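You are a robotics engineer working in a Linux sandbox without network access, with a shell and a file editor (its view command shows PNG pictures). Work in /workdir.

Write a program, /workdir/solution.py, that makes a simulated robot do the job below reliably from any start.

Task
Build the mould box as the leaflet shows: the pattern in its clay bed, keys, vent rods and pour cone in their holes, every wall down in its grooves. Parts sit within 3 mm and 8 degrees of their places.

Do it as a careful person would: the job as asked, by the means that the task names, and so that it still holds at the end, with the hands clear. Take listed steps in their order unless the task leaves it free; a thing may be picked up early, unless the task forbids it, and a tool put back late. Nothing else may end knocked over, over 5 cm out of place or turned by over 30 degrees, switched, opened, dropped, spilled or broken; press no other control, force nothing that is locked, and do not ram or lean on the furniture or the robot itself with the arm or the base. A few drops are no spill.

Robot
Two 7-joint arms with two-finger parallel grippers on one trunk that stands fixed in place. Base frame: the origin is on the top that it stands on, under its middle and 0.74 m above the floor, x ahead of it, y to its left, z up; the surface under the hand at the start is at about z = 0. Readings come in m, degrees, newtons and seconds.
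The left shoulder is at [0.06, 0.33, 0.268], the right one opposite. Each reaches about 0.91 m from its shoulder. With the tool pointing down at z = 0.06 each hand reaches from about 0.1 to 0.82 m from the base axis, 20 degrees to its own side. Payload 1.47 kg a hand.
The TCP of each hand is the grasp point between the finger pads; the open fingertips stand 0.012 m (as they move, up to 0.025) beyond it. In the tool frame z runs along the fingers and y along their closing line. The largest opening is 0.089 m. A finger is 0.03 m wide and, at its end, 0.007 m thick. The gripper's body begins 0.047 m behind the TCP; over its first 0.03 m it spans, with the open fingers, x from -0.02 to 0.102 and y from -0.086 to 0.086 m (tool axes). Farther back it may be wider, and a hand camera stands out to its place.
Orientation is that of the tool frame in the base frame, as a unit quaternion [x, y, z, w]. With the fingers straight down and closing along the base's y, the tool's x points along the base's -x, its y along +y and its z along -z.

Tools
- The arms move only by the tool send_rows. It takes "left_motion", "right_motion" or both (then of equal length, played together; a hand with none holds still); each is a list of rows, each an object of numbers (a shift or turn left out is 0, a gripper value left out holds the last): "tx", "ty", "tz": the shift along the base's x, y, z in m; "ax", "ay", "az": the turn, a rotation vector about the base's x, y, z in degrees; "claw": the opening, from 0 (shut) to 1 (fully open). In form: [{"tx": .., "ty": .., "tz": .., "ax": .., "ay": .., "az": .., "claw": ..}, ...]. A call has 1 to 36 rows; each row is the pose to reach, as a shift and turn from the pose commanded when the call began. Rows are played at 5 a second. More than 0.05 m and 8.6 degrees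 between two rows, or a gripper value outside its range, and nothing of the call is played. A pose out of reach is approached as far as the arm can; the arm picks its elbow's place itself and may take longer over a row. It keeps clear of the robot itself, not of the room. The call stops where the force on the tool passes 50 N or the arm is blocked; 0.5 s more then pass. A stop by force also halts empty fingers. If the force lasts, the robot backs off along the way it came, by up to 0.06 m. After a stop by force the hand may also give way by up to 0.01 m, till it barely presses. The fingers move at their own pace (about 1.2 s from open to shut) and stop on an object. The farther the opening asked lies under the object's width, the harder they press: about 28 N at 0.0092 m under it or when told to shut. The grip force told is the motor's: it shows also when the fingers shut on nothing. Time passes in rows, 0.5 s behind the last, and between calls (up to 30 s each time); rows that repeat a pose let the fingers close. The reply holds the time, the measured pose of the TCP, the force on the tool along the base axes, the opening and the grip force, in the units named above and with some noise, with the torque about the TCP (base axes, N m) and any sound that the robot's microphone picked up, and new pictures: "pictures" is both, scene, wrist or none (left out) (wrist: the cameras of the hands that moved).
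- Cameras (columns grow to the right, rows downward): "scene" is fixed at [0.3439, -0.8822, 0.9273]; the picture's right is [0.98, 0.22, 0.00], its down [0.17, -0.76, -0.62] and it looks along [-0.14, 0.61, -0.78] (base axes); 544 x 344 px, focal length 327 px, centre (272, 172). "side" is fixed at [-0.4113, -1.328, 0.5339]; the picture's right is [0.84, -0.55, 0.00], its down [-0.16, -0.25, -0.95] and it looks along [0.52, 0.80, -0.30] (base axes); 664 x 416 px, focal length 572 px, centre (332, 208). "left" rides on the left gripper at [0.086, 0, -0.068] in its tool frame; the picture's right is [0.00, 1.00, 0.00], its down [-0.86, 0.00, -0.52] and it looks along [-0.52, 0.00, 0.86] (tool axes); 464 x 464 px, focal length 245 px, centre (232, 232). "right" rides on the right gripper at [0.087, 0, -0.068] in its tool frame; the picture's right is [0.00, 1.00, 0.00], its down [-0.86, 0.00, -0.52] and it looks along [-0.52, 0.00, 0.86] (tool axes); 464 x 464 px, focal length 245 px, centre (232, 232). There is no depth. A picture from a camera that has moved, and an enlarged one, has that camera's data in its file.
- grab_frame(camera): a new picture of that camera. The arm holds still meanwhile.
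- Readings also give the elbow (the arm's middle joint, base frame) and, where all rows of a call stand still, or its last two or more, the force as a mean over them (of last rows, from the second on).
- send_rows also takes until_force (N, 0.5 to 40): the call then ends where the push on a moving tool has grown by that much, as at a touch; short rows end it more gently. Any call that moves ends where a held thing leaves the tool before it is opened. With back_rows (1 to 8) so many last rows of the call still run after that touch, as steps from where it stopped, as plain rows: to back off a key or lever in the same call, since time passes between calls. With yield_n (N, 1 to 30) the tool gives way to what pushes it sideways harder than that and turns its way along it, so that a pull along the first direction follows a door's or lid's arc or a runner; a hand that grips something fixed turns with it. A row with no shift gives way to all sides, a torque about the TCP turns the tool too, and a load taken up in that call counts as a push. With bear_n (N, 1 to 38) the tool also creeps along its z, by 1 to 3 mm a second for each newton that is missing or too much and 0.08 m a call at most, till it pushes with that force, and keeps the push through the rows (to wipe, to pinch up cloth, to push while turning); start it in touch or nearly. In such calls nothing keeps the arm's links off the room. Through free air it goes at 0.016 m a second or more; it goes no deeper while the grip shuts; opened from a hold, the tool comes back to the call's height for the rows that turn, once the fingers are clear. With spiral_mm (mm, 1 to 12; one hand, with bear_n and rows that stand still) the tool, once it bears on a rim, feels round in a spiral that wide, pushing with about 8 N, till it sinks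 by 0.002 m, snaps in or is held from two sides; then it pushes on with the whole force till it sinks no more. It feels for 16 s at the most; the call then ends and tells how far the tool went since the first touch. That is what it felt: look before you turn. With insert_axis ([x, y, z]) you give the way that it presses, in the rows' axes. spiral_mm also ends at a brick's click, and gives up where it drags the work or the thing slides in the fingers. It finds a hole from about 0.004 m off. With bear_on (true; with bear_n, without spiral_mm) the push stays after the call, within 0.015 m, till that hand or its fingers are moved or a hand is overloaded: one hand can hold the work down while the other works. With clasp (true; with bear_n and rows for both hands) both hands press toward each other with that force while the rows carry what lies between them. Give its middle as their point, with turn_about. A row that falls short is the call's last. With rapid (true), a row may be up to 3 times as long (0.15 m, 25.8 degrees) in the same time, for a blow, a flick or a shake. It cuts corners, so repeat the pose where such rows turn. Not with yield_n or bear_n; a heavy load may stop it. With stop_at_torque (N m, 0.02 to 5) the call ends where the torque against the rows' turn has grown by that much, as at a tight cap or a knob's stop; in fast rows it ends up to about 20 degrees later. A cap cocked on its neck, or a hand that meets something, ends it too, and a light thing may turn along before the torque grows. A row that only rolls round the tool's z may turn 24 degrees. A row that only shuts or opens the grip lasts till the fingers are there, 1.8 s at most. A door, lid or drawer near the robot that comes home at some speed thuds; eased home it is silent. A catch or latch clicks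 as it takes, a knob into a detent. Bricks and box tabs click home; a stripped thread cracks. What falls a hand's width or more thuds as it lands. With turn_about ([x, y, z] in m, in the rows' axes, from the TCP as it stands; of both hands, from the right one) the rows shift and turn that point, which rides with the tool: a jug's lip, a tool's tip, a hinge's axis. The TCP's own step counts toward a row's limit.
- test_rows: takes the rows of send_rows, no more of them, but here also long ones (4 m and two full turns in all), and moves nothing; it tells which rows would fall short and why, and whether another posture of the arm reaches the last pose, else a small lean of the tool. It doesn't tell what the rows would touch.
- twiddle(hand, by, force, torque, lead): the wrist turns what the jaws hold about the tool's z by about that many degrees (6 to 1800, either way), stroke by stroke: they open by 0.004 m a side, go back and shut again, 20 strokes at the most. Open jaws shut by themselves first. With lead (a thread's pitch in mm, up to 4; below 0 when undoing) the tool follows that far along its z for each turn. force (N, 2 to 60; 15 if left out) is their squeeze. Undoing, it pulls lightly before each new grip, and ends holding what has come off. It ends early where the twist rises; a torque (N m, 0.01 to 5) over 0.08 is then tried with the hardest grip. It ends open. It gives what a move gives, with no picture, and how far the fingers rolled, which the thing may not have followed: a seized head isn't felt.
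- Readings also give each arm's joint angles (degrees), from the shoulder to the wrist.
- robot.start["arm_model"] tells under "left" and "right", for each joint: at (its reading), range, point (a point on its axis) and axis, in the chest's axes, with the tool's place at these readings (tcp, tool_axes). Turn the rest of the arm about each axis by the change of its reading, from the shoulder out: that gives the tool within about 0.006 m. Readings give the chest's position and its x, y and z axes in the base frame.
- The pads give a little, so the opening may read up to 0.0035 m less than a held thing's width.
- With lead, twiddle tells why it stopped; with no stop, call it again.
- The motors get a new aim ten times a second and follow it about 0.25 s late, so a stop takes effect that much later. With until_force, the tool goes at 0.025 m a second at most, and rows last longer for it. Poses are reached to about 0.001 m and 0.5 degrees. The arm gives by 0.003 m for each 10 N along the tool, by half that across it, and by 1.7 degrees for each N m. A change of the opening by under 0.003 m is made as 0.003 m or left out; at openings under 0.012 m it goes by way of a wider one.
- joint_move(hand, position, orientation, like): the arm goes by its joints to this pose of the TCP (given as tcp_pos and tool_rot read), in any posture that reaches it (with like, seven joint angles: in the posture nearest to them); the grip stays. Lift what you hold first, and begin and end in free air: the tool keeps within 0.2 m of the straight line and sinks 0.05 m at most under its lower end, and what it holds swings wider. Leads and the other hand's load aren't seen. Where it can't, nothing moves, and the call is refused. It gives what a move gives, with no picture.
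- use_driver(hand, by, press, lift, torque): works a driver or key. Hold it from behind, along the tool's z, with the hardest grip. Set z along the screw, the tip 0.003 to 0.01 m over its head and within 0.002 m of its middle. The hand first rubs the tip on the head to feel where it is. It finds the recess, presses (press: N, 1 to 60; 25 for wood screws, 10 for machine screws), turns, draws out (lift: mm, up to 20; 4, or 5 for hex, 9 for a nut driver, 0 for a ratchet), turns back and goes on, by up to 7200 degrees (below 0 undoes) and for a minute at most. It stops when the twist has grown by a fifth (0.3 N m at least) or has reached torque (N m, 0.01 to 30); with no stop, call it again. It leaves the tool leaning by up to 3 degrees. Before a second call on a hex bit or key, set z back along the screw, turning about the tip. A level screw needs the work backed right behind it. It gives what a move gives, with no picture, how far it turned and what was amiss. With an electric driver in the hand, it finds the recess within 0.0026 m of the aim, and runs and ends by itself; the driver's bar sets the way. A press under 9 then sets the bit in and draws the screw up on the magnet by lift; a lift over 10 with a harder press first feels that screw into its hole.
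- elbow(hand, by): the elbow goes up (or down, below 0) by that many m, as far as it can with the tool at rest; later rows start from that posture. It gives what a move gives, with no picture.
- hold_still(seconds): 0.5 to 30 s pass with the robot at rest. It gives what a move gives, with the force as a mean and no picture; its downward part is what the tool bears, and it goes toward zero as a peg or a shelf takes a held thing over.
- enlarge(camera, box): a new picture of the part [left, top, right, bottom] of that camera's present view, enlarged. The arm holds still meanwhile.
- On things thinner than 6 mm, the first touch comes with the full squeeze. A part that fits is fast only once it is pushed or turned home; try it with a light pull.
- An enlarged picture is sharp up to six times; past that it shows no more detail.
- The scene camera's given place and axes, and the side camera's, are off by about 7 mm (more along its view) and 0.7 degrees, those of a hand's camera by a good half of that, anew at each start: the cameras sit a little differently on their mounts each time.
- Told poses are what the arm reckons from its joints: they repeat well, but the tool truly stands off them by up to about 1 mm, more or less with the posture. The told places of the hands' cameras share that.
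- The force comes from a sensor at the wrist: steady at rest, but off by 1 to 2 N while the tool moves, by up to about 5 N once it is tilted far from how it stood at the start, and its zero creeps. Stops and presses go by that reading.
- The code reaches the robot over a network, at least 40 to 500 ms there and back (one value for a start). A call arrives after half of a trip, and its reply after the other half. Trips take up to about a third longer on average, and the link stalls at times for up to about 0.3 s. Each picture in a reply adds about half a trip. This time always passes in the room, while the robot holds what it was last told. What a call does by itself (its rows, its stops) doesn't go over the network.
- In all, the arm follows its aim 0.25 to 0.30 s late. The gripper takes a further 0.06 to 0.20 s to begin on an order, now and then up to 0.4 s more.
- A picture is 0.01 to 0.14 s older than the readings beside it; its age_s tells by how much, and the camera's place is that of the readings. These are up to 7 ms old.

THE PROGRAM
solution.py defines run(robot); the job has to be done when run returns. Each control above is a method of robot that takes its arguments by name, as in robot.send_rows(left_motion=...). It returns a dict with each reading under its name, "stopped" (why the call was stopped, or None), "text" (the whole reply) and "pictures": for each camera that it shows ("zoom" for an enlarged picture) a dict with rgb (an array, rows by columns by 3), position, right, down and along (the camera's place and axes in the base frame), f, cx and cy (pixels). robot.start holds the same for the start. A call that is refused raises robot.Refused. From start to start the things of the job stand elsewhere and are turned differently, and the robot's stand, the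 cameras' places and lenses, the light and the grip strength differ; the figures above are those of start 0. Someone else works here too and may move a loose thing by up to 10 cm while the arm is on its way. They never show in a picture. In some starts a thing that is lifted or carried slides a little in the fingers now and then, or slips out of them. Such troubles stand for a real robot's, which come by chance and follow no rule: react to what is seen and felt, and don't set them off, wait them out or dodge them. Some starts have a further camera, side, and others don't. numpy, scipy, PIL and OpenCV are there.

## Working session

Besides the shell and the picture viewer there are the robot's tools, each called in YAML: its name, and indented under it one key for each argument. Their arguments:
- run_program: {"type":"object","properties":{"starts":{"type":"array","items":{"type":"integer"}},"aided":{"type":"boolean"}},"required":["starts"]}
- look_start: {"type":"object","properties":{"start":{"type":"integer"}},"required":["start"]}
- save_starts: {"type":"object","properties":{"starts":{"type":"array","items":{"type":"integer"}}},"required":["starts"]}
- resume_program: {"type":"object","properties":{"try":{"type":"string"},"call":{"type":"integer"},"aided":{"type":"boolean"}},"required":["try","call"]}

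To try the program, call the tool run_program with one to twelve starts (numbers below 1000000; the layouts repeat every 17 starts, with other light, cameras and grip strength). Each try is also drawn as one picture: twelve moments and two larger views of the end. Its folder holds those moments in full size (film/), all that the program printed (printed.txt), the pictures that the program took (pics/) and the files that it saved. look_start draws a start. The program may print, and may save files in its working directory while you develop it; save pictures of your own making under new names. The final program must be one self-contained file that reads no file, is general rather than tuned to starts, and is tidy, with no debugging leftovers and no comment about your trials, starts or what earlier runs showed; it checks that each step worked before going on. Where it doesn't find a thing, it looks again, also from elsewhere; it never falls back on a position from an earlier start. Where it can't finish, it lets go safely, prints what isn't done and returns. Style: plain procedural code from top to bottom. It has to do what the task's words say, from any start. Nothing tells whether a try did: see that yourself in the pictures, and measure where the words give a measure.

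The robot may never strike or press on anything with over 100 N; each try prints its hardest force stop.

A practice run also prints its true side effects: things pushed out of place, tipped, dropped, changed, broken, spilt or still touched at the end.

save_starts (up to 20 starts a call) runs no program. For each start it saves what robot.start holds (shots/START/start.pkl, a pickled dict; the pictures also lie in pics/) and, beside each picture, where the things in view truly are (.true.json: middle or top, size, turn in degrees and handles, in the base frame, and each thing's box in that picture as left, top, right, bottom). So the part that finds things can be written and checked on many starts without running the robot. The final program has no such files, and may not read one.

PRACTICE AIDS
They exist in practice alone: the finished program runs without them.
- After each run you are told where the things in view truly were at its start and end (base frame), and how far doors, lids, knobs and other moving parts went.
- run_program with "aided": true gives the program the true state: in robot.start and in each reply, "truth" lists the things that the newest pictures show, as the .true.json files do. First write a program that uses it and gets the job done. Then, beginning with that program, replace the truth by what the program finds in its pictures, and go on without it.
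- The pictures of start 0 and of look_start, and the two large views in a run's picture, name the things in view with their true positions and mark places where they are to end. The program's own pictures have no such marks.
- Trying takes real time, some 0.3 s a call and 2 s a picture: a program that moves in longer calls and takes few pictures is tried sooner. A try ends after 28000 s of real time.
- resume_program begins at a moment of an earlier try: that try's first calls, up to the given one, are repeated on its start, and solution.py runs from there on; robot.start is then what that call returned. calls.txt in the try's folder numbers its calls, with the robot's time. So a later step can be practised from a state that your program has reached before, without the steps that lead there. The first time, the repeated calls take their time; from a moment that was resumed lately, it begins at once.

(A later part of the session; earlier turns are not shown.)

```bash
cd /workdir && sed -n 331,600p src/h_job.py; cat src/x_dev.py; cat build.py; cat dev.py
```

```text
    job["things"] = [thing for thing in job["things"] if thing is not plan["thing"]]
    rise(job, hand, *((0.08, 0.02) if kind in WALLS else (0.03, 0.01)))


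# ---------------------------------------------------------------- putting a part in its place

# Shifts along and across a wall (mm) and turns (degrees) that are tried when it meets the top of a post.
NUDGES = [(0, 0, 0), (0, 1.2, 0), (0, -1.2, 0), (0, 0, 0.8), (0, 0, -0.8), (1.5, 0, 0), (-1.5, 0, 0), (0, 2.4, 0), (0, -2.4, 0)]
SWINGING = ("pattern",) + WALLS


def load_as_thing(job):
    return dict(kind=job["load"]["kind"], pose=measured(job, job["load"]["hand"]) @ job["load"]["held"])


def check_load(job):
    """Looks at the part in the hand, which may have slid or swung, and corrects its pose there; returns the shot."""
    load = job["load"]
    if not is_holding(job):
        raise Trouble(f"the {load['kind']} slipped out of the fingers")
    kind, shot = load["kind"], look(job, load["hand"])
    tool, pose = shot["tool"], shot["tool"] @ load["held"]
    close = look_closer(job, shot, np.vstack(pieces_of([(kind, pose), (kind, shifted(pose, -0.02 * UP))])))
    faces = [UP] * (kind in WALLS) + [tool[:3, 0]] * (kind == "post")
    features = [(close, close["free"] | True, outline, PARTS[kind]["colour"])
                for outline in [outline_of(PARTS[kind]["shape"])] + [face_of(kind, direction) for direction in faces]]
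    pivot = pose_of(apply(tool, [0, 0, 0.015]), (0, 0, heading(tool[:3, 1]) + 90))
    swings = range(-16, 17, 4) if kind in SWINGING or not is_plumb(pose) else (0,)
    found, score = fit_height(features, pose, pivot, -np.arange(0, 0.03, 0.004), swings)
    DEV('held', shots=[close], kind=kind, before=pose, pose=found, score=score, pivot=pivot)  #dev
    if score > 0.4:
        load["held"] = inverse(tool) @ found
    return shot


def carry_over(job, target):
    """Carries the held part over a target and looks at both; returns the tool's pose that puts it there."""
    load = job["load"]
    hand, kind = load["hand"], load["kind"]
    travel(job, hand, shifted(target["pose"] @ inverse(load["held"]), UP * (target["depth"] + HOVER)))
    shot = check_load(job)
    if target["place"]:
        seat = inverse(job["board"]) @ target["pose"]
        check_board(job, [shot], [(kind, shot["tool"] @ load["held"])], middle(kind, target["pose"]))
        target["pose"] = job["board"] @ seat
    home = target["pose"] @ inverse(load["held"])
    move(job, hand, shifted(home, UP * (target["depth"] + 0.006)))
    return home


def let_go(job, play=0.006):
    hand, job["load"] = job["load"]["hand"], None
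    set_opening(job, hand, opening_of(job, hand) + play)
    rise(job, hand, 0.06, 0.02)


def put_down(job, target):
    """Sets the held part on the table, or back where it came from."""
    hand, kind, home = job["load"]["hand"], job["load"]["kind"], carry_over(job, target)
    feel(job, hand, shifted(home, -0.015 * UP), 4, 0.002)
    DEV('down', kind=kind, short=height_over(job, hand, home))  #dev
    let_go(job, 0.01)
    job["things"].append(dict(kind=kind, pose=target["pose"], studied=False))


def enter_bed(job, hand, target, home):
    """Dips the pattern's base into the bed, clear of the bed's end, and then brings it up against that end."""
    along = target["pose"][:3, 2]
    for clear in (0.0025, 0.005, 0.0):
        move(job, hand, shifted(home, UP * (target["depth"] + 0.004) + along * clear))
        if not feel(job, hand, shifted(home, UP * 0.0135 + along * clear), 2, 0.001):
            met = feel(job, hand, shifted(home, UP * 0.0135 - along * 0.005), 2, 0.0005)
            DEV('bed', clear=clear, met=met, along=float((measured(job, hand) - home)[:3, 3] @ along))  #dev
            return shifted(home, (measured(job, hand) - home)[:3, 3] * (1, 1, 0)) if met else None
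    return None


def enter_grooves(job, hand, target, home):
    """Dips a wall's ends into their grooves with a light touch, a little aside each time that one meets a post."""
    for along, across, turn in NUDGES:
        tool = target["pose"] @ pose_of((along * MM, across * MM, 0), (0, 0, turn)) @ inverse(target["pose"]) @ home
        move(job, hand, shifted(tool, UP * (target["depth"] + 0.004)))
        if not feel(job, hand, shifted(tool, UP * (target["depth"] - 0.006)), 2, 0.001):
            return tool
        DEV('nudge', short=height_over(job, hand, home))  #dev
    return None


def lower_in(job, target):
    """Lowers the held part into its place by feel; returns how far it stays short of where it can be let go."""
    hand, kind, home = job["load"]["hand"], job["load"]["kind"], carry_over(job, target)
    if kind in SWINGING:
        home = (enter_grooves if kind in WALLS else enter_bed)(job, hand, target, home)
    if home is None:
        return np.inf
    gap = release_gap(target, home, job["load"]["width"])
    met = feel(job, hand, shifted(home, UP * (gap or -0.006)), *((2.5, 0.001) if kind == "pattern" else (8,)))
    DEV('put', hand=hand, kind=kind, home=home, gap=gap)  #dev
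    if kind == "pattern" and met and height_over(job, hand, home) > 0.003:
        return np.inf
    if kind not in SWINGING and height_over(job, hand, home) > gap + 0.002:
        send(job, hand, [job["aim"][hand]] * 10, bear_n=12, spiral_mm=3, insert_axis=[0, 0, -1])
        DEV('spiral', hand=hand, kind=kind, home=home, gap=gap)  #dev
    return height_over(job, hand, home) - gap


def put_in(job, target):
    """Puts the held part in its place, lets go and sees that it sits right."""
    hand, kind, place = job["load"]["hand"], job["load"]["kind"], target["place"]
    for _ in range(3):
        short = lower_in(job, target)
        if short < min(place["depth"] - 0.008, 0.012):
            break
        DEV('again')  #dev
    else:
        job["failed"].append((hand, target["tool"]))
        raise Trouble(f"the {kind} does not go in")
    let_go(job)
    place["filled"] = short < 0.002
    if not (place["filled"] and sits_right(job, place, seen_in(job, [look(job, hand)], place))):
        job["setbacks"][kind] += 0.5
        inspect(job, look_around(job, hand, middle(kind, target["pose"])), [place])
        DEV('doubt', filled=place["filled"])  #dev
        if sum(thing["kind"] == kind for thing in job["things"]) < open_count(job, kind):
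            raise Trouble(f"the {kind} is not in its place")


def hand_over(job, meeting):
    """Passes a wall that is held by its edges to the other hand, and returns the target to take it to.

    Each hand leans by 45 degrees toward its own side, so that they stand at right angles to each other.
    """
    giver, kind = job["load"]["hand"], job["load"]["kind"]
    taker = other(giver)
    aside = {hand: tool_pose(MEETING + (0, 0.2 * SIDE[hand], 0.04), 0) for hand in HANDS}
    travel(job, giver, meeting["tool"])
    check_load(job)
    move(job, giver, pose_of(MEETING, (-45 * SIDE[giver], 0, 0)) @ shifted(meeting["tool"], -MEETING))
    wall = max(alike_poses(kind, load_as_thing(job)["pose"]), key=lambda pose: pose[0, 0] + pose[2, 2])
    along = -np.sign((inverse(wall) @ measured(job, giver))[0, 3]) * TAKEN_AT
    pick = dict(pose=wall, width=0.006, opening=0.026, tool=wall @ tool_pose((along, 0, 0.049 + fingertip(0.006)), 0))
    follow(job, taker, route_from_here(job, taker, aside[taker]), pick["opening"])
    move(job, taker, pick["tool"] @ pose_of((0, 0, -0.06)))
    move(job, taker, pick["tool"] @ pose_of((0, 0, -0.03)))
    take_hold(job, taker, kind, pick)
    set_opening(job, giver, FULL_OPENING)
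    move(job, giver, job["aim"][giver] @ pose_of((0, 0, -0.06)), step=0.02)
    move(job, giver, shifted(meeting["tool"], (aside[giver] - meeting["tool"])[:3, 3]))
    move(job, taker, aside[taker])
    park(job, giver)
    thing = load_as_thing(job)
    target = choose_put(job, open_seats(job, thing)) or choose_put(job, free_spots(job, thing))
    DEV('handed', found=target is not None)  #dev
    if target is None:
        raise Trouble(f"there is nowhere to take the {kind}")
    return target


# ---------------------------------------------------------------- the job

def transfer(job, kind):
    """Takes one part of this kind to its place, or to where it can be gripped better."""
    plan = approach(job, kind)
    pick_up(job, plan)
    target = hand_over(job, plan["put"]) if plan["put"].get("memory", {}).get("meeting") else plan["put"]
    if target["place"]:
        put_in(job, target)
    else:
        job["setbacks"][kind] += 0.5
        put_down(job, target)


def clear_hands(job):
    """After a step has failed: puts what is still held back or on a free spot, else down below; lifts the hands."""
    troubles = (Trouble, job["robot"].Refused)
    if is_holding(job):
        with contextlib.suppress(*troubles):
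            thing = load_as_thing(job)
            target = choose_put(job, job["load"]["origin"] + free_spots(job, thing) + free_spots(job, thing, roughly=True))
            if target:
                put_down(job, target)
    if is_holding(job):
        hand = job["load"]["hand"]
        with contextlib.suppress(*troubles):
            feel(job, hand, shifted(job["aim"][hand], -job["aim"][hand][2, 3] * UP), 5)
        with contextlib.suppress(*troubles):
            let_go(job)
    job["load"] = None
    for hand in HANDS:
        with contextlib.suppress(*troubles):
            rise(job, hand, max(0.0, 0.2 - measured(job, hand)[2, 3]), 0.025)


def next_kind(job):
    """The first kind in the leaflet's order that is still wanted and not given up. Walls need all the posts."""
    return next((kind for kind in PARTS if open_count(job, kind) and job["setbacks"][kind] < PATIENCE
                 and not (kind in WALLS and open_count(job, "post"))), None)


def check_work(job):
    """Looks the box over from several sides; returns whether nothing more can be done."""
    centre = job["board"][:3, 3]
    shots = look_around(job, job["working"], centre)
    check_board(job, shots)
    inspect(job, shots, job["places"])
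    DEV('final', shots=shots)  #dev
    if next_kind(job):
        raise Trouble(f"a {next_kind(job)} does not sit right")


def run(robot):
    job = begin(robot)
    DEV('begin', job=job)  #dev
    step = "survey"
    while step and job["setbacks"][step] < PATIENCE:
        try:
            if step == "survey":
                survey(job)
            elif step == "check":
                check_work(job)
            else:
                transfer(job, step)
            step = None if step == "check" else next_kind(job) or "check"
        except (Trouble, robot.Refused) as trouble:
            print(f"{step}: {trouble}; looking again")
            DEV('trouble', text=f"{step}: {trouble}")  #dev
            job["setbacks"][step] += 1
            clear_hands(job)
            step = "survey"
    for hand in HANDS:
        with contextlib.suppress(Trouble, robot.Refused):
            park(job, hand)
    left = [f"{open_count(job, kind)} x {kind}" for kind in PARTS if open_count(job, kind)]
    print("Not in place: " + ", ".join(left) if left else "The mould box is built.")


import pickle, time, traceback
_LOG = []
_J = {'n': 0, 't': 0, 'events': []}
_ABORT, _CALLS = 2, 800
class _Abort(BaseException): pass
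_OUT = open('dev.txt', 'w')
_NAME = {'small bottle pattern': 'pattern', 'mould key': 'key', 'vent rod': 'rod', 'pour cone': 'cone', 'corner post': 'post', 'short box wall': 'short wall', 'long box wall': 'long wall'}
def _p(*a): _OUT.write(' '.join(str(x) for x in a) + '\n'); _OUT.flush()
def _pack(s):
    if 'packed' not in s:
        d = {k: v for k, v in s.items() if k not in ('maps', 'rgb', 'free', 'counts')}
        d['jpg'] = cv2.imencode('.jpg', s['rgb'].astype(np.uint8), [cv2.IMWRITE_JPEG_QUALITY, 96, cv2.IMWRITE_JPEG_SAMPLING_FACTOR, cv2.IMWRITE_JPEG_SAMPLING_FACTOR_444])[1]
        d['freep'] = np.packbits(s['free']); s['packed'] = d
    return dict(s['packed'], pose=s['pose'])
def _d(a, b, frame=None):
    R = np.eye(3) if frame is None else frame[:3, :3]
    o = b[:3, 3] if frame is None else frame[:3, 3]
    m = a @ inverse(b)
    return f"{((apply(m, o) - o) @ R / MM).round(1).tolist()} {(turn_of(m) @ R).round(1).tolist()}"
def _true(kind, pose):
    ts = [t for t in _J.get('truth') or [] if _NAME.get(t['name']) == kind]
    if not ts: return ''
    c = middle(kind, pose); t = min(ts, key=lambda t: np.linalg.norm(t['centre'] - c))
    return f"true-est {((t['centre'] - c) / MM).round(1).tolist()} tilt {t['tilt']}"
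class _Spy:
    def __init__(s, robot): s.r = robot; s.Refused = robot.Refused; s.start = robot.start; _J['truth'] = robot.start.get('truth')
    def __getattr__(s, name):
        def call(**kw):
            _J['n'] += 1
            r = getattr(s.r, name)(**kw)
            if r.get('truth') and r.get('pictures'): _J['truth'] = r['truth']
            if 't' in r: _J['t'] = r['t']
            if name == 'send_rows':
                _J['text'] = r['text']
                snd = [l for l in r['text'].split('\n') if any(w in l for w in ('sound', 'thud', 'heard', 'click'))]
                if snd or (r.get('stopped') and 'as was asked' not in r['stopped']):
                    h = 'left' if 'left_motion' in kw else 'right'
                    _p('   !!', _J['n'], r['stopped'], snd, r[h + '_tcp_pos'])
            return r
        return call
def DEV(tag, **kw):
    if tag == 'begin': _J['job'] = kw['job']; return
    job = _J['job']; head = f"[{_J['n']} t{_J['t']:.0f}] {tag}"
    k = kw.get('kind')
    def thing(t): return f"{t['kind']} {middle(t['kind'], t['pose']).round(3).tolist()} axis {t['pose'][:3, 2].round(2).tolist()} {_true(t['kind'], t['pose'])}"
    if tag == 'survey':
        _p(head, len(job['things']), 'filled', sum(p['filled'] for p in job['places']), 'cpu', round(time.process_time()))
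        for t in job['things']:
            if not is_as_supplied(t): _p('   odd', thing(t))
        kw = dict(fixtures=job['fixtures'].astype(np.float16))
    elif tag == 'study': _p(head, k, [thing(t) for t in kw['found']]); _J['events'].append('study ' + k)
    elif tag == 'plan':
        p = kw['plan']; _p(head, k, p['hand'], 'cost %.1f' % p['cost'], around_base(p['hand'], p['pick']['tool']).round(2).tolist(), '->', around_base(p['hand'], p['put']['tool']).round(2).tolist(), '' if p['put']['place'] else 'RELAY', 'w %.0f+%.0f' % (p['pick']['width'] / MM, (p['pick']['opening'] - p['pick']['width']) / MM), 'cpu', round(time.process_time()))
        kw = dict(kind=k, hand=p['hand'], pick=dict(p['pick']), put=dict(p['put'], place=None))
    elif tag == 'check': _p(head, _d(kw['pose'], kw['before']), 'q %.2f' % kw['score'], _true(k, kw['pose']))
    elif tag == 'gripped': _p(head, opening_of(job, kw['hand']), job['now'][kw['hand'] + '_gripper_force'], _d(kw['change'], np.eye(4)))
    elif tag == 'board': _p(head, _d(kw['pose'], kw['before']), 'q %.2f' % kw['score'])
    elif tag == 'held': _p(head, _d(kw['pose'], kw['before'], kw['pivot']), 'q %.2f' % kw['score'], _true(k, kw['pose']))
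    elif tag in ('put', 'spiral'):
        _p(head, k, 'short %.1f' % ((measured(job, kw['hand'])[2, 3] - kw['home'][2, 3] - kw['gap']) / MM), _d(measured(job, kw['hand']), kw['home']), job['now'][kw['hand'] + '_ft_force'], _J['text'].split('\n')[0][:230] if tag == 'spiral' else '')
        if tag == 'spiral': _J['events'].append('spiral ' + k)
    elif tag == 'inspect':
        if kw['shots'] or abs(kw['pose'][2, 3] - kw['before'][2, 3]) > .002 or kw['score'] < .7: _p(head, k, _d(kw['pose'], kw['before']), 'q %.2f' % kw['score'], _true(k, kw['pose']))
    else: _p(head, {a: (np.round(b, 4).tolist() if isinstance(b, (float, np.ndarray)) and np.size(b) < 9 else b) for a, b in kw.items() if isinstance(b, (str, int, float, bool)) or (isinstance(b, np.ndarray) and b.size < 9)})
    if tag in ('down', 'again', 'doubt', 'proud', 'trouble', 'nudge', 'handed'): _J['events'].append(tag)
    if _J['events'].count('trouble') > _ABORT or _J['n'] > _CALLS: raise _Abort()
    if 'shots' in kw: kw['shots'] = [_pack(s) for s in kw['shots']]
    _LOG.append(dict(kw, tag=tag, n=_J['n'], truth=_J['truth'], now=dict(job['now']), state=dict(board=job['board'], things=[dict(t) for t in job['things']], places=[dict(p) for p in job['places']])))
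_run0 = run
def run(robot):
    try: _run0(_Spy(robot))
    except _Abort: print('ABORTED (dev)')
    except Exception: _p(traceback.format_exc()); raise
    finally:
        print('calls', _J['n'], 't', round(_J['t']), 'cpu', round(time.process_time()), dict(collections.Counter(_J['events'])))
        pickle.dump(_LOG, open('log.pkl', 'wb'))
import glob,sys
src=''.join(open(f).read() for f in sorted(glob.glob('/workdir/src/[a-w]_*.py')))
if 'dev' in sys.argv[1:]:
    src+=open('/workdir/src/x_dev.py').read()
    for f in sys.argv[2:]: src+='\n'+open(f).read()
else: src=''.join(l for l in src.splitlines(True) if not l.rstrip().endswith('#dev'))
compile(src,'solution.py','exec'); open('/workdir/solution.py','w').write(src); print(len(src.splitlines()),'lines')
import pickle,glob,sys,time
import numpy as np
from PIL import Image
SRC=''.join(open(f).read() for f in sorted(glob.glob('/workdir/src/[a-w]_*.py')))
exec(compile(SRC,'/tmp/SRC.py','exec'))
def DEV(*a,**k): pass
open('/tmp/SRC.py','w').write(SRC)
NAME={'small bottle pattern':'pattern','mould key':'key','vent rod':'rod','pour cone':'cone','corner post':'post','short box wall':'short wall','long box wall':'long wall'}
def true_pose(t):
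    k=NAME[t['name']]; T=pose_of(t['centre'],(0,0,t['yaw']))@pose_of(turn=(0,t['tilt'],0))@pose_of((0,0,-PARTS[k]['length']/2)); return k,T
def show(ims,cols,name='view/s.png',size=None,labels=None):
    out=[]
    for i,im in enumerate(ims):
        im=np.asarray(im)
        if im.ndim==2: im=np.dstack([im*255.]*3)
        im=np.clip(im,0,255).astype(np.uint8)
        if size: im=cv2.resize(im,(size,int(size*im.shape[0]/im.shape[1])),interpolation=cv2.INTER_AREA if size<im.shape[1] else cv2.INTER_CUBIC)
        im=np.ascontiguousarray(im)
        if labels: cv2.putText(im,str(labels[i]),(3,13),0,0.42,(255,255,0),1,cv2.LINE_AA)
        out.append(im)
    while len(out)%cols: out.append(out[0]*0)
    Image.fromarray(np.vstack([np.hstack(out[i:i+cols]) for i in range(0,len(out),cols)])).save(name)
RUNS=['runs/008_start13']+[f'runs/009_start{s}' for s in (17,18,20,25,27,29)]
def load(run):
    L=pickle.load(open(run+'/log.pkl','rb'))
    job=dict(mount={h:np.eye(4) for h in HANDS},cast={h:np.zeros(2) for h in HANDS})
    st=L[0]['start']; job['now']=st; job['bracket']={h:inverse(told_pose(st['pictures'][h]))@measured(job,h) for h in HANDS}
    shots=[]
    for l in L:
        if 'st' not in l: shots.append(None); continue
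        job['now']=l['st']; s=make_shot(job,l['hand'],l['pic']); s['tag']=l['tag']; s['truth']=l.get('truth'); shots.append(s)
    return job,L,shots
def set_cast(job,shots):
    g=np.array([(x,y,0) for x in np.arange(.15,.5,.01) for y in np.arange(-.4,.4,.01)])
    for h in HANDS:
        v=[]
        for t in shots:
            if t and t['hand']==h and t['f']<300:
                a,bb,l=log_colour(t); uv=project(t,g); ok=sample(t['free'],uv)>.99; v.append(np.c_[sample(a,uv),sample(bb,uv)][ok])
        if v: job['cast'][h][:]=np.median(np.vstack(v),0)
def draw(shot,pose,outline,colour,reach=0.001,k=2,crop=None,gain=1.3):
    im=cv2.resize(np.clip(shot['rgb']*gain,0,255).astype(np.uint8),None,fx=k,fy=k,interpolation=cv2.INTER_CUBIC)
    pts,n=outline; uv=project(shot,apply(pose,pts))
    off,w=trace(shot,uv,n,max(2,reach/pixel_size(shot,pose[:3,3])),colour,np.ones_like(shot['free']))
    for p,ww in zip(uv,w):
        cv2.circle(im,tuple(np.int32(((p+.5)*k-.5)*16)),10,(255,255,0) if ww>.25 else (255,0,255),-1,cv2.LINE_AA,4)
    if crop:
        c=((uv.min(0)+uv.max(0))/2*k).astype(int); r=int(np.ptp(uv,axis=0).max()*k*crop/2)+4
        im=cv2.getRectSubPix(im,(2*r,2*r),tuple(map(float,c)))
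    return im
def compare(kind,pose,truth):
    best=None
    for t in truth:
        if NAME.get(t['name'])==kind:
            k,T=true_pose(t); d=(middle(k,pose)-middle(k,T))*1000
            a=np.degrees(np.arccos(np.clip(pose[:3,2]@T[:3,2],-1,1)))
            y=heading(pose[:3,0])-t['yaw']; y=(y+45)%90-45 if kind=='post' else (y+90)%180-90 if kind in WALLS else 0
            if best is None or np.linalg.norm(d)<best[0]: best=(np.linalg.norm(d),d.round(1).tolist(),round(float(a),1),round(float(y),1))
    return best[1:] if best else None
def unpack(d):
    s=dict(d,maps={},counts=True); s['rgb']=cv2.imdecode(d['jpg'],1).astype(np.float32); n=s['rgb'].shape[0]
    s['free']=np.unpackbits(d['freep'])[:n*s['rgb'].shape[1]].reshape(n,-1)>0; return s
def log_of(run):
    if not run.startswith('runs'): run=f'runs/{run}'
    return pickle.load(open(run+'/log.pkl','rb'))

def draw_features(F,pose,k=2,gain=1.3):
    s=F[0][0]; im=cv2.resize(np.clip(s['rgb']*gain,0,255).astype(np.uint8),None,fx=k,fy=k,interpolation=cv2.INTER_CUBIC)
    for shot,usable,outline,colour in F:
        m=match_edges(shot,pose,outline(shot,pose),colour,.001,usable)
        if m:
            for p,ww,e in zip(project(shot,apply(pose,m['points'])),m['weights'],misfit(m,pose)):
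                cv2.circle(im,tuple(np.int32(((p+.5)*k-.5)*16)),12,(255,0,255) if ww<.25 else (255,255,0) if abs(e)<.0005 else (0,255,255),-1,cv2.LINE_AA,4)
    return im
```

```bash
cd /workdir && python3 build.py dev; cat t14.py; cat t12.py; cat ed.py
```

```text
1895 lines
from dev import *
L=log_of('013_start0')
l=[l for l in L if l['tag']=='stations'][1]; shots=[unpack(s) for s in l['shots']]
t=[t for t in l['truth'] if 'wall' in t['name'] and t['tilt']>10][0]; print(t)
c=np.array(t['centre']); b=best_views(shots,c,4,0.07)
ims=[s['rgb'] for s in b]+[likeness(s,'white') for s in b]
show(ims,4,size=300)
from dev import *
np.set_printoptions(linewidth=200,suppress=True,precision=2)
L=log_of('013_start1')
fx=[l for l in L if l['tag']=='survey'][0]['fixtures'].astype(float)
def out_of_reach(*a): return None
import dev; dev.out_of_reach=out_of_reach
for n in (93,139,196):
  l=[l for l in L if l['tag']=='study' and l['n']==n][0]
  job=dict(l['state'],fixtures=fx,failed=[],working='left'); job['things']=[dict(t) for t in job['things']]
  for thing in [t for t in job['things'] if t['kind']=='key' and not is_upright(t['pose'])]:
    p0=thing['pose']
    for i in range(4):
        t=time.time(); p=plan_for(job,thing)
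        if not p: print('none');break
        print(n,i,p['hand'],round(p['cost'],1),around_base(p['hand'],p['pick']['tool']),around_base(p['hand'],p['put']['tool']),p['put']['pose'][:3,3],p['put']['pose'][:3,2],round(time.time()-t,1))
        if p['put']['place']: break
        thing['pose']=p['put']['pose']
    thing['pose']=p0
def sub(f,*pairs):
    p='/workdir/src/'+f+'.py' if '.' not in f else '/workdir/'+f; s=open(p).read()
    for a,b in zip(pairs[::2],pairs[1::2]):
        assert a in s,('missing',f,a[:70]); s=s.replace(a,b)
    open(p,'w').write(s)
def between(f,start,end,new):
    p='/workdir/src/'+f+'.py'; s=open(p).read(); a=s.index(start); b=len(s) if end is None else s.index(end,a+1)
    open(p,'w').write(s[:a]+new+s[b:])
```

run_program:
  starts: [46,47,48,49,50]
  aided: true

```text
start 46: the program ran to its end; ended at 807 s after 441 calls; force stops 0; side effects: none; picture: runs/017_start46/film.png
truly, at the start (base frame, m): moulding board middle [0.191, -0.117, 0.026], turned -71.0 degrees; small bottle pattern middle [0.498, -0.422, 0.028], turned 168.0 degrees; mould key middle [0.221, -0.551, 0.015], turned -42.0 degrees; mould key middle [0.499, -0.234, 0.015], turned 15.0 degrees; mould key middle [0.289, -0.542, 0.015], turned 110.0 degrees; mould key middle [0.152, -0.493, 0.015], turned -133.0 degrees; vent rod middle [0.335, -0.358, 0.036], turned -92.0 degrees; vent rod middle [0.333, -0.403, 0.036], turned -92.0 degrees; pour cone middle [0.117, -0.403, 0.029], turned -157.0 degrees; corner post middle [0.412, -0.344, 0.044], turned -118.0 degrees; corner post middle [0.442, -0.107, 0.044], turned -4.0 degrees; corner post middle [0.42, -0.027, 0.044], turned 6.0 degrees; corner post middle [0.588, 0.189, 0.044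], turned -161.0 degrees; short box wall middle [0.296, 0.139, 0.042], turned -95.0 degrees; short box wall middle [0.334, 0.135, 0.042], turned -95.0 degrees; long box wall middle [0.372, 0.132, 0.042], turned -95.0 degrees
truly, at the end (base frame, m): moulding board middle [0.191, -0.117, 0.026], turned -71.0 degrees; small bottle pattern middle [0.191, -0.116, 0.051], turned -161.0 degrees; mould key middle [0.217, -0.066, 0.055], turned 37.0 degrees; mould key middle [0.239, -0.143, 0.055], turned -11.0 degrees; mould key middle [0.141, -0.093, 0.055], turned -141.0 degrees; mould key middle [0.171, -0.166, 0.055], turned -9.0 degrees; vent rod middle [0.15, -0.052, 0.068], turned -43.0 degrees; vent rod middle [0.184, -0.04, 0.068], turned -88.0 degrees; pour cone middle [0.216, -0.187, 0.069], turned -78.0 degrees; corner post middle [0.166, -0.232, 0.054], turned 19.0 degrees; corner post middle [0.217, -0.002, 0.054], turned -161.0 degrees; corner post middle [0.283, -0.191, 0.054], turned 109.0 degrees; corner post middle [0.1, -0.043, 0.054], turned -71.0 degrees; short box wall middle [0.159, -0.023, 0.06], turned 19.0 degrees; short box wall middle [0.225, -0.211, 0.06], turned -161.0 degrees; long box wall middle [0.25, -0.096, 0.06], turned -71.0 degrees
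The mould box is built.
calls 441 t 807 cpu 60 {'study key': 1, 'study rod': 1, 'spiral post': 1}

start 47: the program ran to its end; ended at 782 s after 407 calls; force stops 0; side effects: none; picture: runs/017_start47/film.png
truly, at the start (base frame, m): moulding board middle [0.244, -0.148, 0.026], turned -89.0 degrees; small bottle pattern middle [0.382, -0.43, 0.028], turned -164.0 degrees; mould key middle [0.106, -0.194, 0.015], turned 120.0 degrees; mould key middle [0.371, -0.167, 0.015], turned -8.0 degrees; mould key middle [0.412, -0.281, 0.015], turned 64.0 degrees; mould key middle [0.138, -0.5, 0.015], turned -23.0 degrees; vent rod middle [0.255, -0.338, 0.036], turned -92.0 degrees; vent rod middle [0.254, -0.383, 0.036], turned -92.0 degrees; pour cone middle [0.038, -0.438, 0.029], turned 113.0 degrees; corner post middle [0.411, 0.018, 0.044], turned 170.0 degrees; corner post middle [0.018, 0.088, 0.044], turned 127.0 degrees; corner post middle [0.307, 0.244, 0.044], turned 53.0 degrees; corner post middle [0.523, 0.259, 0.044], turned -131.0 degrees; short box wall middle [0.209, 0.109, 0.042], turned -94.0 degrees; short box wall middle [0.247, 0.106, 0.042], turned -94.0 degrees; long box wall middle [0.285, 0.103, 0.042], turned -94.0 degrees
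truly, at the end (base frame, m): moulding board middle [0.244, -0.148, 0.026], turned -89.0 degrees; small bottle pattern middle [0.244, -0.147, 0.051], turned -178.0 degrees; mould key middle [0.209, -0.188, 0.055], turned 91.0 degrees; mould key middle [0.281, -0.187, 0.055], turned -35.0 degrees; mould key middle [0.283, -0.107, 0.055], turned 19.0 degrees; mould key middle [0.203, -0.11, 0.055], turned 39.0 degrees; vent rod middle [0.26, -0.073, 0.068], turned -122.0 degrees; vent rod middle [0.224, -0.074, 0.068], turned -45.0 degrees; pour cone middle [0.245, -0.223, 0.069], turned -81.0 degrees; corner post middle [0.309, -0.247, 0.054], turned 91.0 degrees; corner post middle [0.304, -0.047, 0.054], turned -178.0 degrees; corner post middle [0.18, -0.05, 0.054], turned -88.0 degrees; corner post middle [0.185, -0.25, 0.054], turned 1.0 degrees; short box wall middle [0.247, -0.248, 0.06], turned -178.0 degrees; short box wall middle [0.242, -0.049, 0.06], turned 1.0 degrees; long box wall middle [0.306, -0.147, 0.06], turned -89.0 degrees
The mould box is built.
calls 407 t 782 cpu 61 {'down': 1, 'spiral post': 2}

start 48: the program ran to its end; ended at 626 s after 397 calls; force stops 0; side effects: none; picture: runs/017_start48/film.png
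truly, at the start (base frame, m): moulding board middle [0.235, -0.018, 0.026], turned -92.0 degrees; small bottle pattern middle [0.416, -0.347, 0.028], turned 162.0 degrees; mould key middle [0.312, -0.434, 0.015], turned -104.0 degrees; mould key middle [0.317, -0.378, 0.015], turned -145.0 degrees; mould key middle [0.425, -0.047, 0.015], turned 176.0 degrees; mould key middle [0.464, -0.451, 0.015], turned 31.0 degrees; vent rod middle [0.259, -0.234, 0.036], turned -93.0 degrees; vent rod middle [0.257, -0.279, 0.036], turned -93.0 degrees; pour cone middle [0.495, -0.221, 0.029], turned -76.0 degrees; corner post middle [0.45, 0.241, 0.044], turned 15.0 degrees; corner post middle [0.498, 0.351, 0.044], turned 22.0 degrees; corner post middle [0.402, 0.071, 0.044], turned -135.0 degrees; corner post middle [0.491, 0.138, 0.044], turned -97.0 degrees; short box wall middle [0.19, 0.247, 0.042], turned -87.0 degrees; short box wall middle [0.228, 0.249, 0.042], turned -87.0 degrees; long box wall middle [0.266, 0.251, 0.042], turned -87.0 degrees
truly, at the end (base frame, m): moulding board middle [0.235, -0.018, 0.026], turned -92.0 degrees; small bottle pattern middle [0.235, -0.017, 0.051], turned -3.0 degrees; mould key middle [0.277, 0.021, 0.055], turned -90.0 degrees; mould key middle [0.198, -0.056, 0.055], turned -132.0 degrees; mould key middle [0.269, -0.058, 0.055], turned 110.0 degrees; mould key middle [0.197, 0.023, 0.055], turned 45.0 degrees; vent rod middle [0.256, 0.056, 0.068], turned 24.0 degrees; vent rod middle [0.22, 0.058, 0.068], turned -79.0 degrees; pour cone middle [0.233, -0.091, 0.069], turned -33.0 degrees; corner post middle [0.177, 0.084, 0.054], turned -92.0 degrees; corner post middle [0.17, -0.116, 0.054], turned -2.0 degrees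; corner post middle [0.294, -0.12, 0.054], turned 88.0 degrees; corner post middle [0.301, 0.081, 0.054], turned 178.0 degrees; short box wall middle [0.232, -0.118, 0.06], turned -2.0 degrees; short box wall middle [0.239, 0.082, 0.06], turned -1.0 degrees; long box wall middle [0.298, -0.02, 0.06], turned -92.0 degrees
The mould box is built.
calls 397 t 626 cpu 57 {'study key': 2, 'down': 1, 'nudge': 1}

start 49: the program ran to its end; ended at 623 s after 439 calls; force stops 0; side effects: none; picture: runs/017_start49/film.png
truly, at the start (base frame, m): moulding board middle [0.326, -0.036, 0.026], turned 99.0 degrees; small bottle pattern middle [0.447, -0.283, 0.028], turned -173.0 degrees; mould key middle [0.136, -0.261, 0.015], turned 11.0 degrees; mould key middle [0.481, -0.039, 0.015], turned 2.0 degrees; mould key middle [0.518, -0.088, 0.015], turned -80.0 degrees; mould key middle [0.513, -0.33, 0.015], turned 48.0 degrees; vent rod middle [0.372, -0.275, 0.036], turned -96.0 degrees; vent rod middle [0.367, -0.32, 0.036], turned -96.0 degrees; pour cone middle [0.195, -0.23, 0.029], turned -60.0 degrees; corner post middle [0.468, 0.03, 0.044], turned -33.0 degrees; corner post middle [0.484, 0.245, 0.044], turned -115.0 degrees; corner post middle [0.272, 0.166, 0.044], turned -165.0 degrees; corner post middle [0.426, 0.138, 0.044], turned 1.0 degrees; short box wall middle [0.273, 0.271, 0.042], turned -95.0 degrees; short box wall middle [0.311, 0.268, 0.042], turned -95.0 degrees; long box wall middle [0.349, 0.265, 0.042], turned -95.0 degrees
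truly, at the end (base frame, m): moulding board middle [0.326, -0.036, 0.026], turned 99.0 degrees; small bottle pattern middle [0.326, -0.038, 0.051], turned 9.0 degrees; mould key middle [0.293, -0.082, 0.055], turned -25.0 degrees; mould key middle [0.356, 0.008, 0.055], turned -48.0 degrees; mould key middle [0.284, -0.003, 0.055], turned -116.0 degrees; mould key middle [0.372, -0.069, 0.055], turned 57.0 degrees; vent rod middle [0.355, -0.107, 0.068], turned -70.0 degrees; vent rod middle [0.32, -0.113, 0.068], turned -117.0 degrees; pour cone middle [0.314, 0.037, 0.069], turned -35.0 degrees; corner post middle [0.28, -0.145, 0.054], turned 9.0 degrees; corner post middle [0.25, 0.053, 0.054], turned -81.0 degrees; corner post middle [0.372, 0.072, 0.054], turned -171.0 degrees; corner post middle [0.403, -0.126, 0.054], turned 99.0 degrees; short box wall middle [0.311, 0.062, 0.06], turned 9.0 degrees; short box wall middle [0.342, -0.135, 0.06], turned 9.0 degrees; long box wall middle [0.388, -0.026, 0.06], turned -81.0 degrees
check: a post does not sit right; looking again
The mould box is built.
calls 439 t 623 cpu 66 {'spiral post': 1, 'proud': 1, 'trouble': 1}

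start 50: the program ran to its end; ended at 815 s after 523 calls; force stops 0; side effects: none; picture: runs/017_start50/film.png
truly, at the start (base frame, m): moulding board middle [0.37, -0.011, 0.026], turned -10.0 degrees; small bottle pattern middle [0.406, -0.304, 0.028], turned 167.0 degrees; mould key middle [0.415, -0.158, 0.015], turned -98.0 degrees; mould key middle [0.507, -0.186, 0.015], turned 44.0 degrees; mould key middle [0.155, -0.036, 0.015], turned -167.0 degrees; mould key middle [0.368, -0.178, 0.015], turned -52.0 degrees; vent rod middle [0.283, -0.275, 0.036], turned -84.0 degrees; vent rod middle [0.287, -0.32, 0.036], turned -84.0 degrees; pour cone middle [0.216, -0.21, 0.029], turned -27.0 degrees; corner post middle [0.159, -0.082, 0.044], turned -119.0 degrees; corner post middle [0.522, 0.382, 0.044], turned 13.0 degrees; corner post middle [0.5, 0.3, 0.044], turned 9.0 degrees; corner post middle [0.48, 0.152, 0.044], turned -130.0 degrees; short box wall middle [0.252, 0.264, 0.042], turned -101.0 degrees; short box wall middle [0.289, 0.257, 0.042], turned -101.0 degrees; long box wall middle [0.326, 0.25, 0.042], turned -101.0 degrees
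truly, at the end (base frame, m): moulding board middle [0.37, -0.011, 0.026], turned -10.0 degrees; small bottle pattern middle [0.368, -0.011, 0.051], turned 80.0 degrees; mould key middle [0.337, 0.035, 0.055], turned -21.0 degrees; mould key middle [0.324, -0.044, 0.055], turned 64.0 degrees; mould key middle [0.403, -0.053, 0.055], turned -178.0 degrees; mould key middle [0.415, 0.017, 0.055], turned -1.0 degrees; vent rod middle [0.293, -0.016, 0.068], turned 10.0 degrees; vent rod middle [0.298, 0.019, 0.068], turned -28.0 degrees; pour cone middle [0.442, -0.024, 0.069], turned -37.0 degrees; corner post middle [0.458, -0.089, 0.054], turned 80.0 degrees; corner post middle [0.26, -0.056, 0.054], turned -9.0 degrees; corner post middle [0.281, 0.066, 0.054], turned -100.0 degrees; corner post middle [0.479, 0.033, 0.054], turned 171.0 degrees; short box wall middle [0.468, -0.028, 0.06], turned -99.0 degrees; short box wall middle [0.27, 0.005, 0.06], turned -99.0 degrees; long box wall middle [0.36, -0.073, 0.06], turned -10.0 degrees
short wall: the left arm was stopped in row 4 (left hand): the held thing left the tool; the commanded pose is now the measured one; looking again
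The mould box is built.
calls 523 t 815 cpu 73 {'study key': 3, 'down': 2, 'trouble': 1, 'nudge': 6, 'doubt': 1}
```

```bash
cd /workdir; grep -n -E "spiral|proud|trouble|inspect.*post|final|survey|odd" runs/017_start49/dev.txt | cut -c1-260 | tail -30; echo; awk '/plan short wall/{f=1} f' runs/017_start50/dev.txt | cut -c1-220 | head -80
```

```text
26:[66 t83] survey 16 filled 0 cpu 23
99:[226 t312] inspect post [-0.2, 0.1, -2.2] [-0.0, 0.1, 0.0] q 0.97 true-est [-0.3, 1.0, 1.8] tilt 0
108:[242 t336] inspect post [0.0, 0.1, -1.8] [-0.0, 0.0, 0.0] q 0.95 true-est [0.3, 0.7, 1.4] tilt 0
121:[260 t365] spiral post short -1.2 [-0.5, 0.4, -1.2] [-0.1, -0.2, 0.3] [-0.1, 0.1, 0.6] t: 364.7
122:[263 t368] inspect post [0.1, -0.0, -1.0] [0.0, -0.2, 0.0] q 0.94 true-est [0.1, -0.7, 0.6] tilt 0
134:[282 t388] inspect post [0.1, -0.0, -1.6] [0.0, 0.0, 0.0] q 0.92 true-est [0.3, 0.1, 1.2] tilt 0
169:[363 t521] proud {'kind': 'post'}
171:[363 t521] final {}
172:[363 t521] trouble {'text': 'check: a post does not sit right'}
180:[428 t597] survey 0 filled 16 cpu 63
193:[438 t614] final {}

[347 t536] plan short wall left cost 1.4 [0.24, -17.97, 0.08, -82.76, 0.0] -> [0.39, -56.99, 0.1, -42.5, -0.0]  w 6+12 cpu 43
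[349 t540] check [0.7, 1.9, 0.0] [0.0, 0.0, 0.3] q 0.99 true-est [-0.7, -0.7, 0.0] tilt 0
[353 t546] gripped 0.0059 26.6 [-0.1, -0.1, 0.3] [0.0, 0.2, -0.0]
   !! 354 stopped in row 4 (left hand): the held thing left the tool; the commanded pose is now the measured one [] [0.2899, 0.2572, 0.16]
[354 t547] trouble {'text': 'short wall: the left arm was stopped in row 4 (left hand): the held thing left the tool; the commanded pose is now the measured one'}
[400 t591] locate {'scores': [0.87, 0.87, 0.01, 0.0]}
[419 t624] stations {}
[419 t624] board [0.0, -0.2, 0.0] [0.0, 0.0, -0.0] q 0.73
[419 t624] notches {'values': [1.71, 1.68, 0.03, 0.03]}
[419 t624] notches {'values': [1.9, 2.09, 0.05, 0.03]}
[419 t624] inspect post [0.3, -0.3, -2.2] [0.0, 0.3, -0.1] q 0.70 true-est [-0.4, 1.3, 1.8] tilt 0
[419 t624] notches {'values': [2.21, 2.01, 0.02, 0.03]}
[419 t624] notches {'values': [2.34, 1.5, 0.06, 0.03]}
[419 t624] inspect short wall [-0.0, 0.0, -1.0] [0.0, -0.0, -0.0] q 0.02 true-est [-179.4, 285.2, -17.0] tilt 0
[419 t624] wall {'kind': 'long wall', 'at': [0.364, 0.242], 'score': 0.99}
[419 t624] wall {'kind': 'long wall', 'at': [0.326, 0.25], 'score': 0.98}
[419 t624] wall {'kind': 'short wall', 'at': [0.252, 0.263], 'score': 0.97}
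[419 t624] wall {'kind': 'short wall', 'at': [0.289, 0.257], 'score': 0.99}
[419 t624] survey 4 filled 12 cpu 55
[420 t624] plan short wall left cost 1.4 [0.24, -17.78, 0.08, -82.73, 0.0] -> [0.39, -56.97, 0.1, -42.62, 0.0]  w 6+12 cpu 55
[422 t640] check [0.4, 1.7, 0.0] [0.0, 0.0, 0.3] q 1.00 true-est [-0.7, -1.2, 0.0] tilt 0
[426 t646] gripped 0.0059 26.6 [-0.3, -0.2, -0.2] [-0.2, 0.0, 0.1]
[430 t650] held [-0.1, -0.0, -0.3] [-0.0, -0.2, 0.1] q 0.77 true-est [-0.5, -0.1, -0.1] tilt 0
[430 t650] board [0.5, 0.1, 0.0] [0.0, 0.0, 0.2] q 0.92
[434 t663] put short wall short -0.3 [-0.3, -0.4, -0.3] [-0.0, 0.1, -0.2] [0.0, -0.2, 0.6] 
[437 t666] inspect short wall [-0.4, 0.0, -0.7] [-0.0, -0.2, -0.1] q 0.99 true-est [-0.2, 0.2, 0.7] tilt 0
[438 t666] plan short wall left cost 3.7 [0.21, -26.26, 0.08, -74.25, 0.0] -> [0.56, -43.45, 0.1, -55.93, 0.0]  w 6+12 cpu 59
[440 t670] check [0.2, 1.3, 0.0] [0.0, 0.0, 0.2] q 1.00 true-est [-0.9, -0.6, 0.0] tilt 0
[444 t676] gripped 0.0059 27.7 [0.2, -0.2, -0.3] [-0.2, 0.1, 0.3]
[448 t681] held [0.1, -0.0, -2.3] [-0.0, -0.1, 0.1] q 0.72 true-est [-0.6, -0.3, 0.4] tilt 3
[448 t681] board [-0.9, -0.1, 0.0] [0.0, 0.0, -0.3] q 0.91
[451 t689] nudge {'short': 0.0708}
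[453 t692] nudge {'short': 0.0713}
[455 t696] nudge {'short': 0.0713}
[457 t700] nudge {'short': 0.0711}
[459 t703] nudge {'short': 0.0713}
[461 t707] nudge {'short': 0.0713}
[464 t716] put short wall short 1.0 [-0.0, -0.4, 1.0] [-0.1, 0.2, 0.3] [0.4, -0.2, -0.8] 
[467 t719] inspect short wall [-0.1, 0.0, 2.7] [-0.0, -0.1, 0.2] q 0.94 true-est [0.1, 0.4, -2.7] tilt 0
[468 t719] plan long wall left cost 0.4 [0.32, -16.07, 0.08, -84.42, 0.0] -> [0.43, -41.24, 0.1, 31.58, 0.0]  w 6+12 cpu 62
[470 t722] check [0.2, 1.5, 0.0] [0.0, 0.0, 0.3] q 1.00 true-est [-37.9, 6.0, 0.0] tilt 0
[474 t728] gripped 0.0059 27.6 [0.3, 0.0, -0.1] [-0.0, -0.2, 0.1]
[478 t734] held [0.0, 0.1, -1.4] [-0.0, -0.5, 0.1] q 0.98 true-est [-54.5, 200.7, -126.3] tilt 0
[478 t734] board [0.1, -0.4, 0.0] [0.0, 0.0, 0.4] q 0.90
[482 t747] put long wall short -1.4 [0.3, -0.2, -1.4] [-0.3, -0.4, 0.1] [0.3, -0.2, -0.1] 
[485 t750] inspect long wall [-0.3, -0.3, 0.1] [0.1, -0.2, 0.0] q 0.90 true-est [-54.2, 201.2, -18.1] tilt 0
[486 t750] plan long wall left cost 0.8 [0.28, -16.79, 0.08, -83.7, 0.0] -> [0.5, -53.38, 0.1, 44.15, -0.0]  w 6+12 cpu 65
[488 t755] check [-0.4, 1.4, 0.0] [0.0, 0.0, 0.4] q 1.00 true-est [-1.0, -1.0, 0.0] tilt 0
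[492 t761] gripped 0.0059 27.3 [0.6, -0.1, -0.1] [-0.2, 0.1, -0.1]
[496 t766] held [-0.0, 0.2, 0.4] [-0.0, -0.3, 0.1] q 0.90 true-est [0.7, 0.1, -0.7] tilt 0
[496 t766] board [-0.1, -0.0, 0.0] [0.0, 0.0, -0.4] q 0.98
[500 t780] put long wall short 0.3 [0.3, -0.5, 0.3] [-0.1, -0.2, -0.0] [-0.2, 0.7, 1.5] 
[503 t782] inspect long wall [0.1, 0.1, 13.7] [-0.1, 0.1, 0.0] q 0.76 true-est [0.8, 0.0, -13.7] tilt 0
[512 t797] doubt {'filled': True}
[513 t797] test {'hand': 'left', 'end': [0.4467, -53.9001, 0.2, -103.962, -0.0], 'rows': 29, 'why': "(row 24: the arm would meet the robot's body; short by 0.0 m and 66.0 "}
[514 t797] test {'hand': 'left', 'end': [0.4765, -43.3374, 0.2, -114.5247, -0.0], 'rows': 29, 'why': "(row 24: the arm would meet the robot's body; short by 0.0 m and 58.0 "}
[515 t797] test {'hand': 'left', 'end': [0.4467, -53.9001, 0.28, -103.962, -0.0], 'rows': 28, 'why': "(row 24: the arm would meet the robot's body; short by 0.001 m and 67."}
[516 t797] test {'hand': 'left', 'end': [0.4765, -43.3374, 0.28, -114.5247, -0.0], 'rows': 28, 'why': '(row 24: joint 7 at its end (1 is at the shoulder); short by 0.0 m and'}
[522 t807] board [0.6, -0.4, 0.0] [0.0, 0.0, 0.3] q 0.88
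[522 t807] inspect key [-0.3, -0.1, 3.1] [0.0, -0.0, 0.0] q 0.89 true-est [-0.5, 1.6, -2.6] tilt 0
[522 t807] unseen {'kind': 'rod'}
[522 t807] unseen {'kind': 'rod'}
[522 t807] inspect cone [-1.0, 0.0, 2.3] [-0.0, -0.0, -0.0] q 0.86 true-est [-0.1, 0.4, -2.3] tilt 0
[522 t807] notches {'values': [1.25, 1.22, 0.03, 0.03]}
[522 t807] notches {'values': [1.0, 1.02, 0.04, 0.05]}
[522 t807] notches {'values': [1.4, 1.03, 0.05, 0.08]}
[522 t807] notches {'values': [0.84, 0.87, 0.2, 1.01]}
[522 t807] final {}
```

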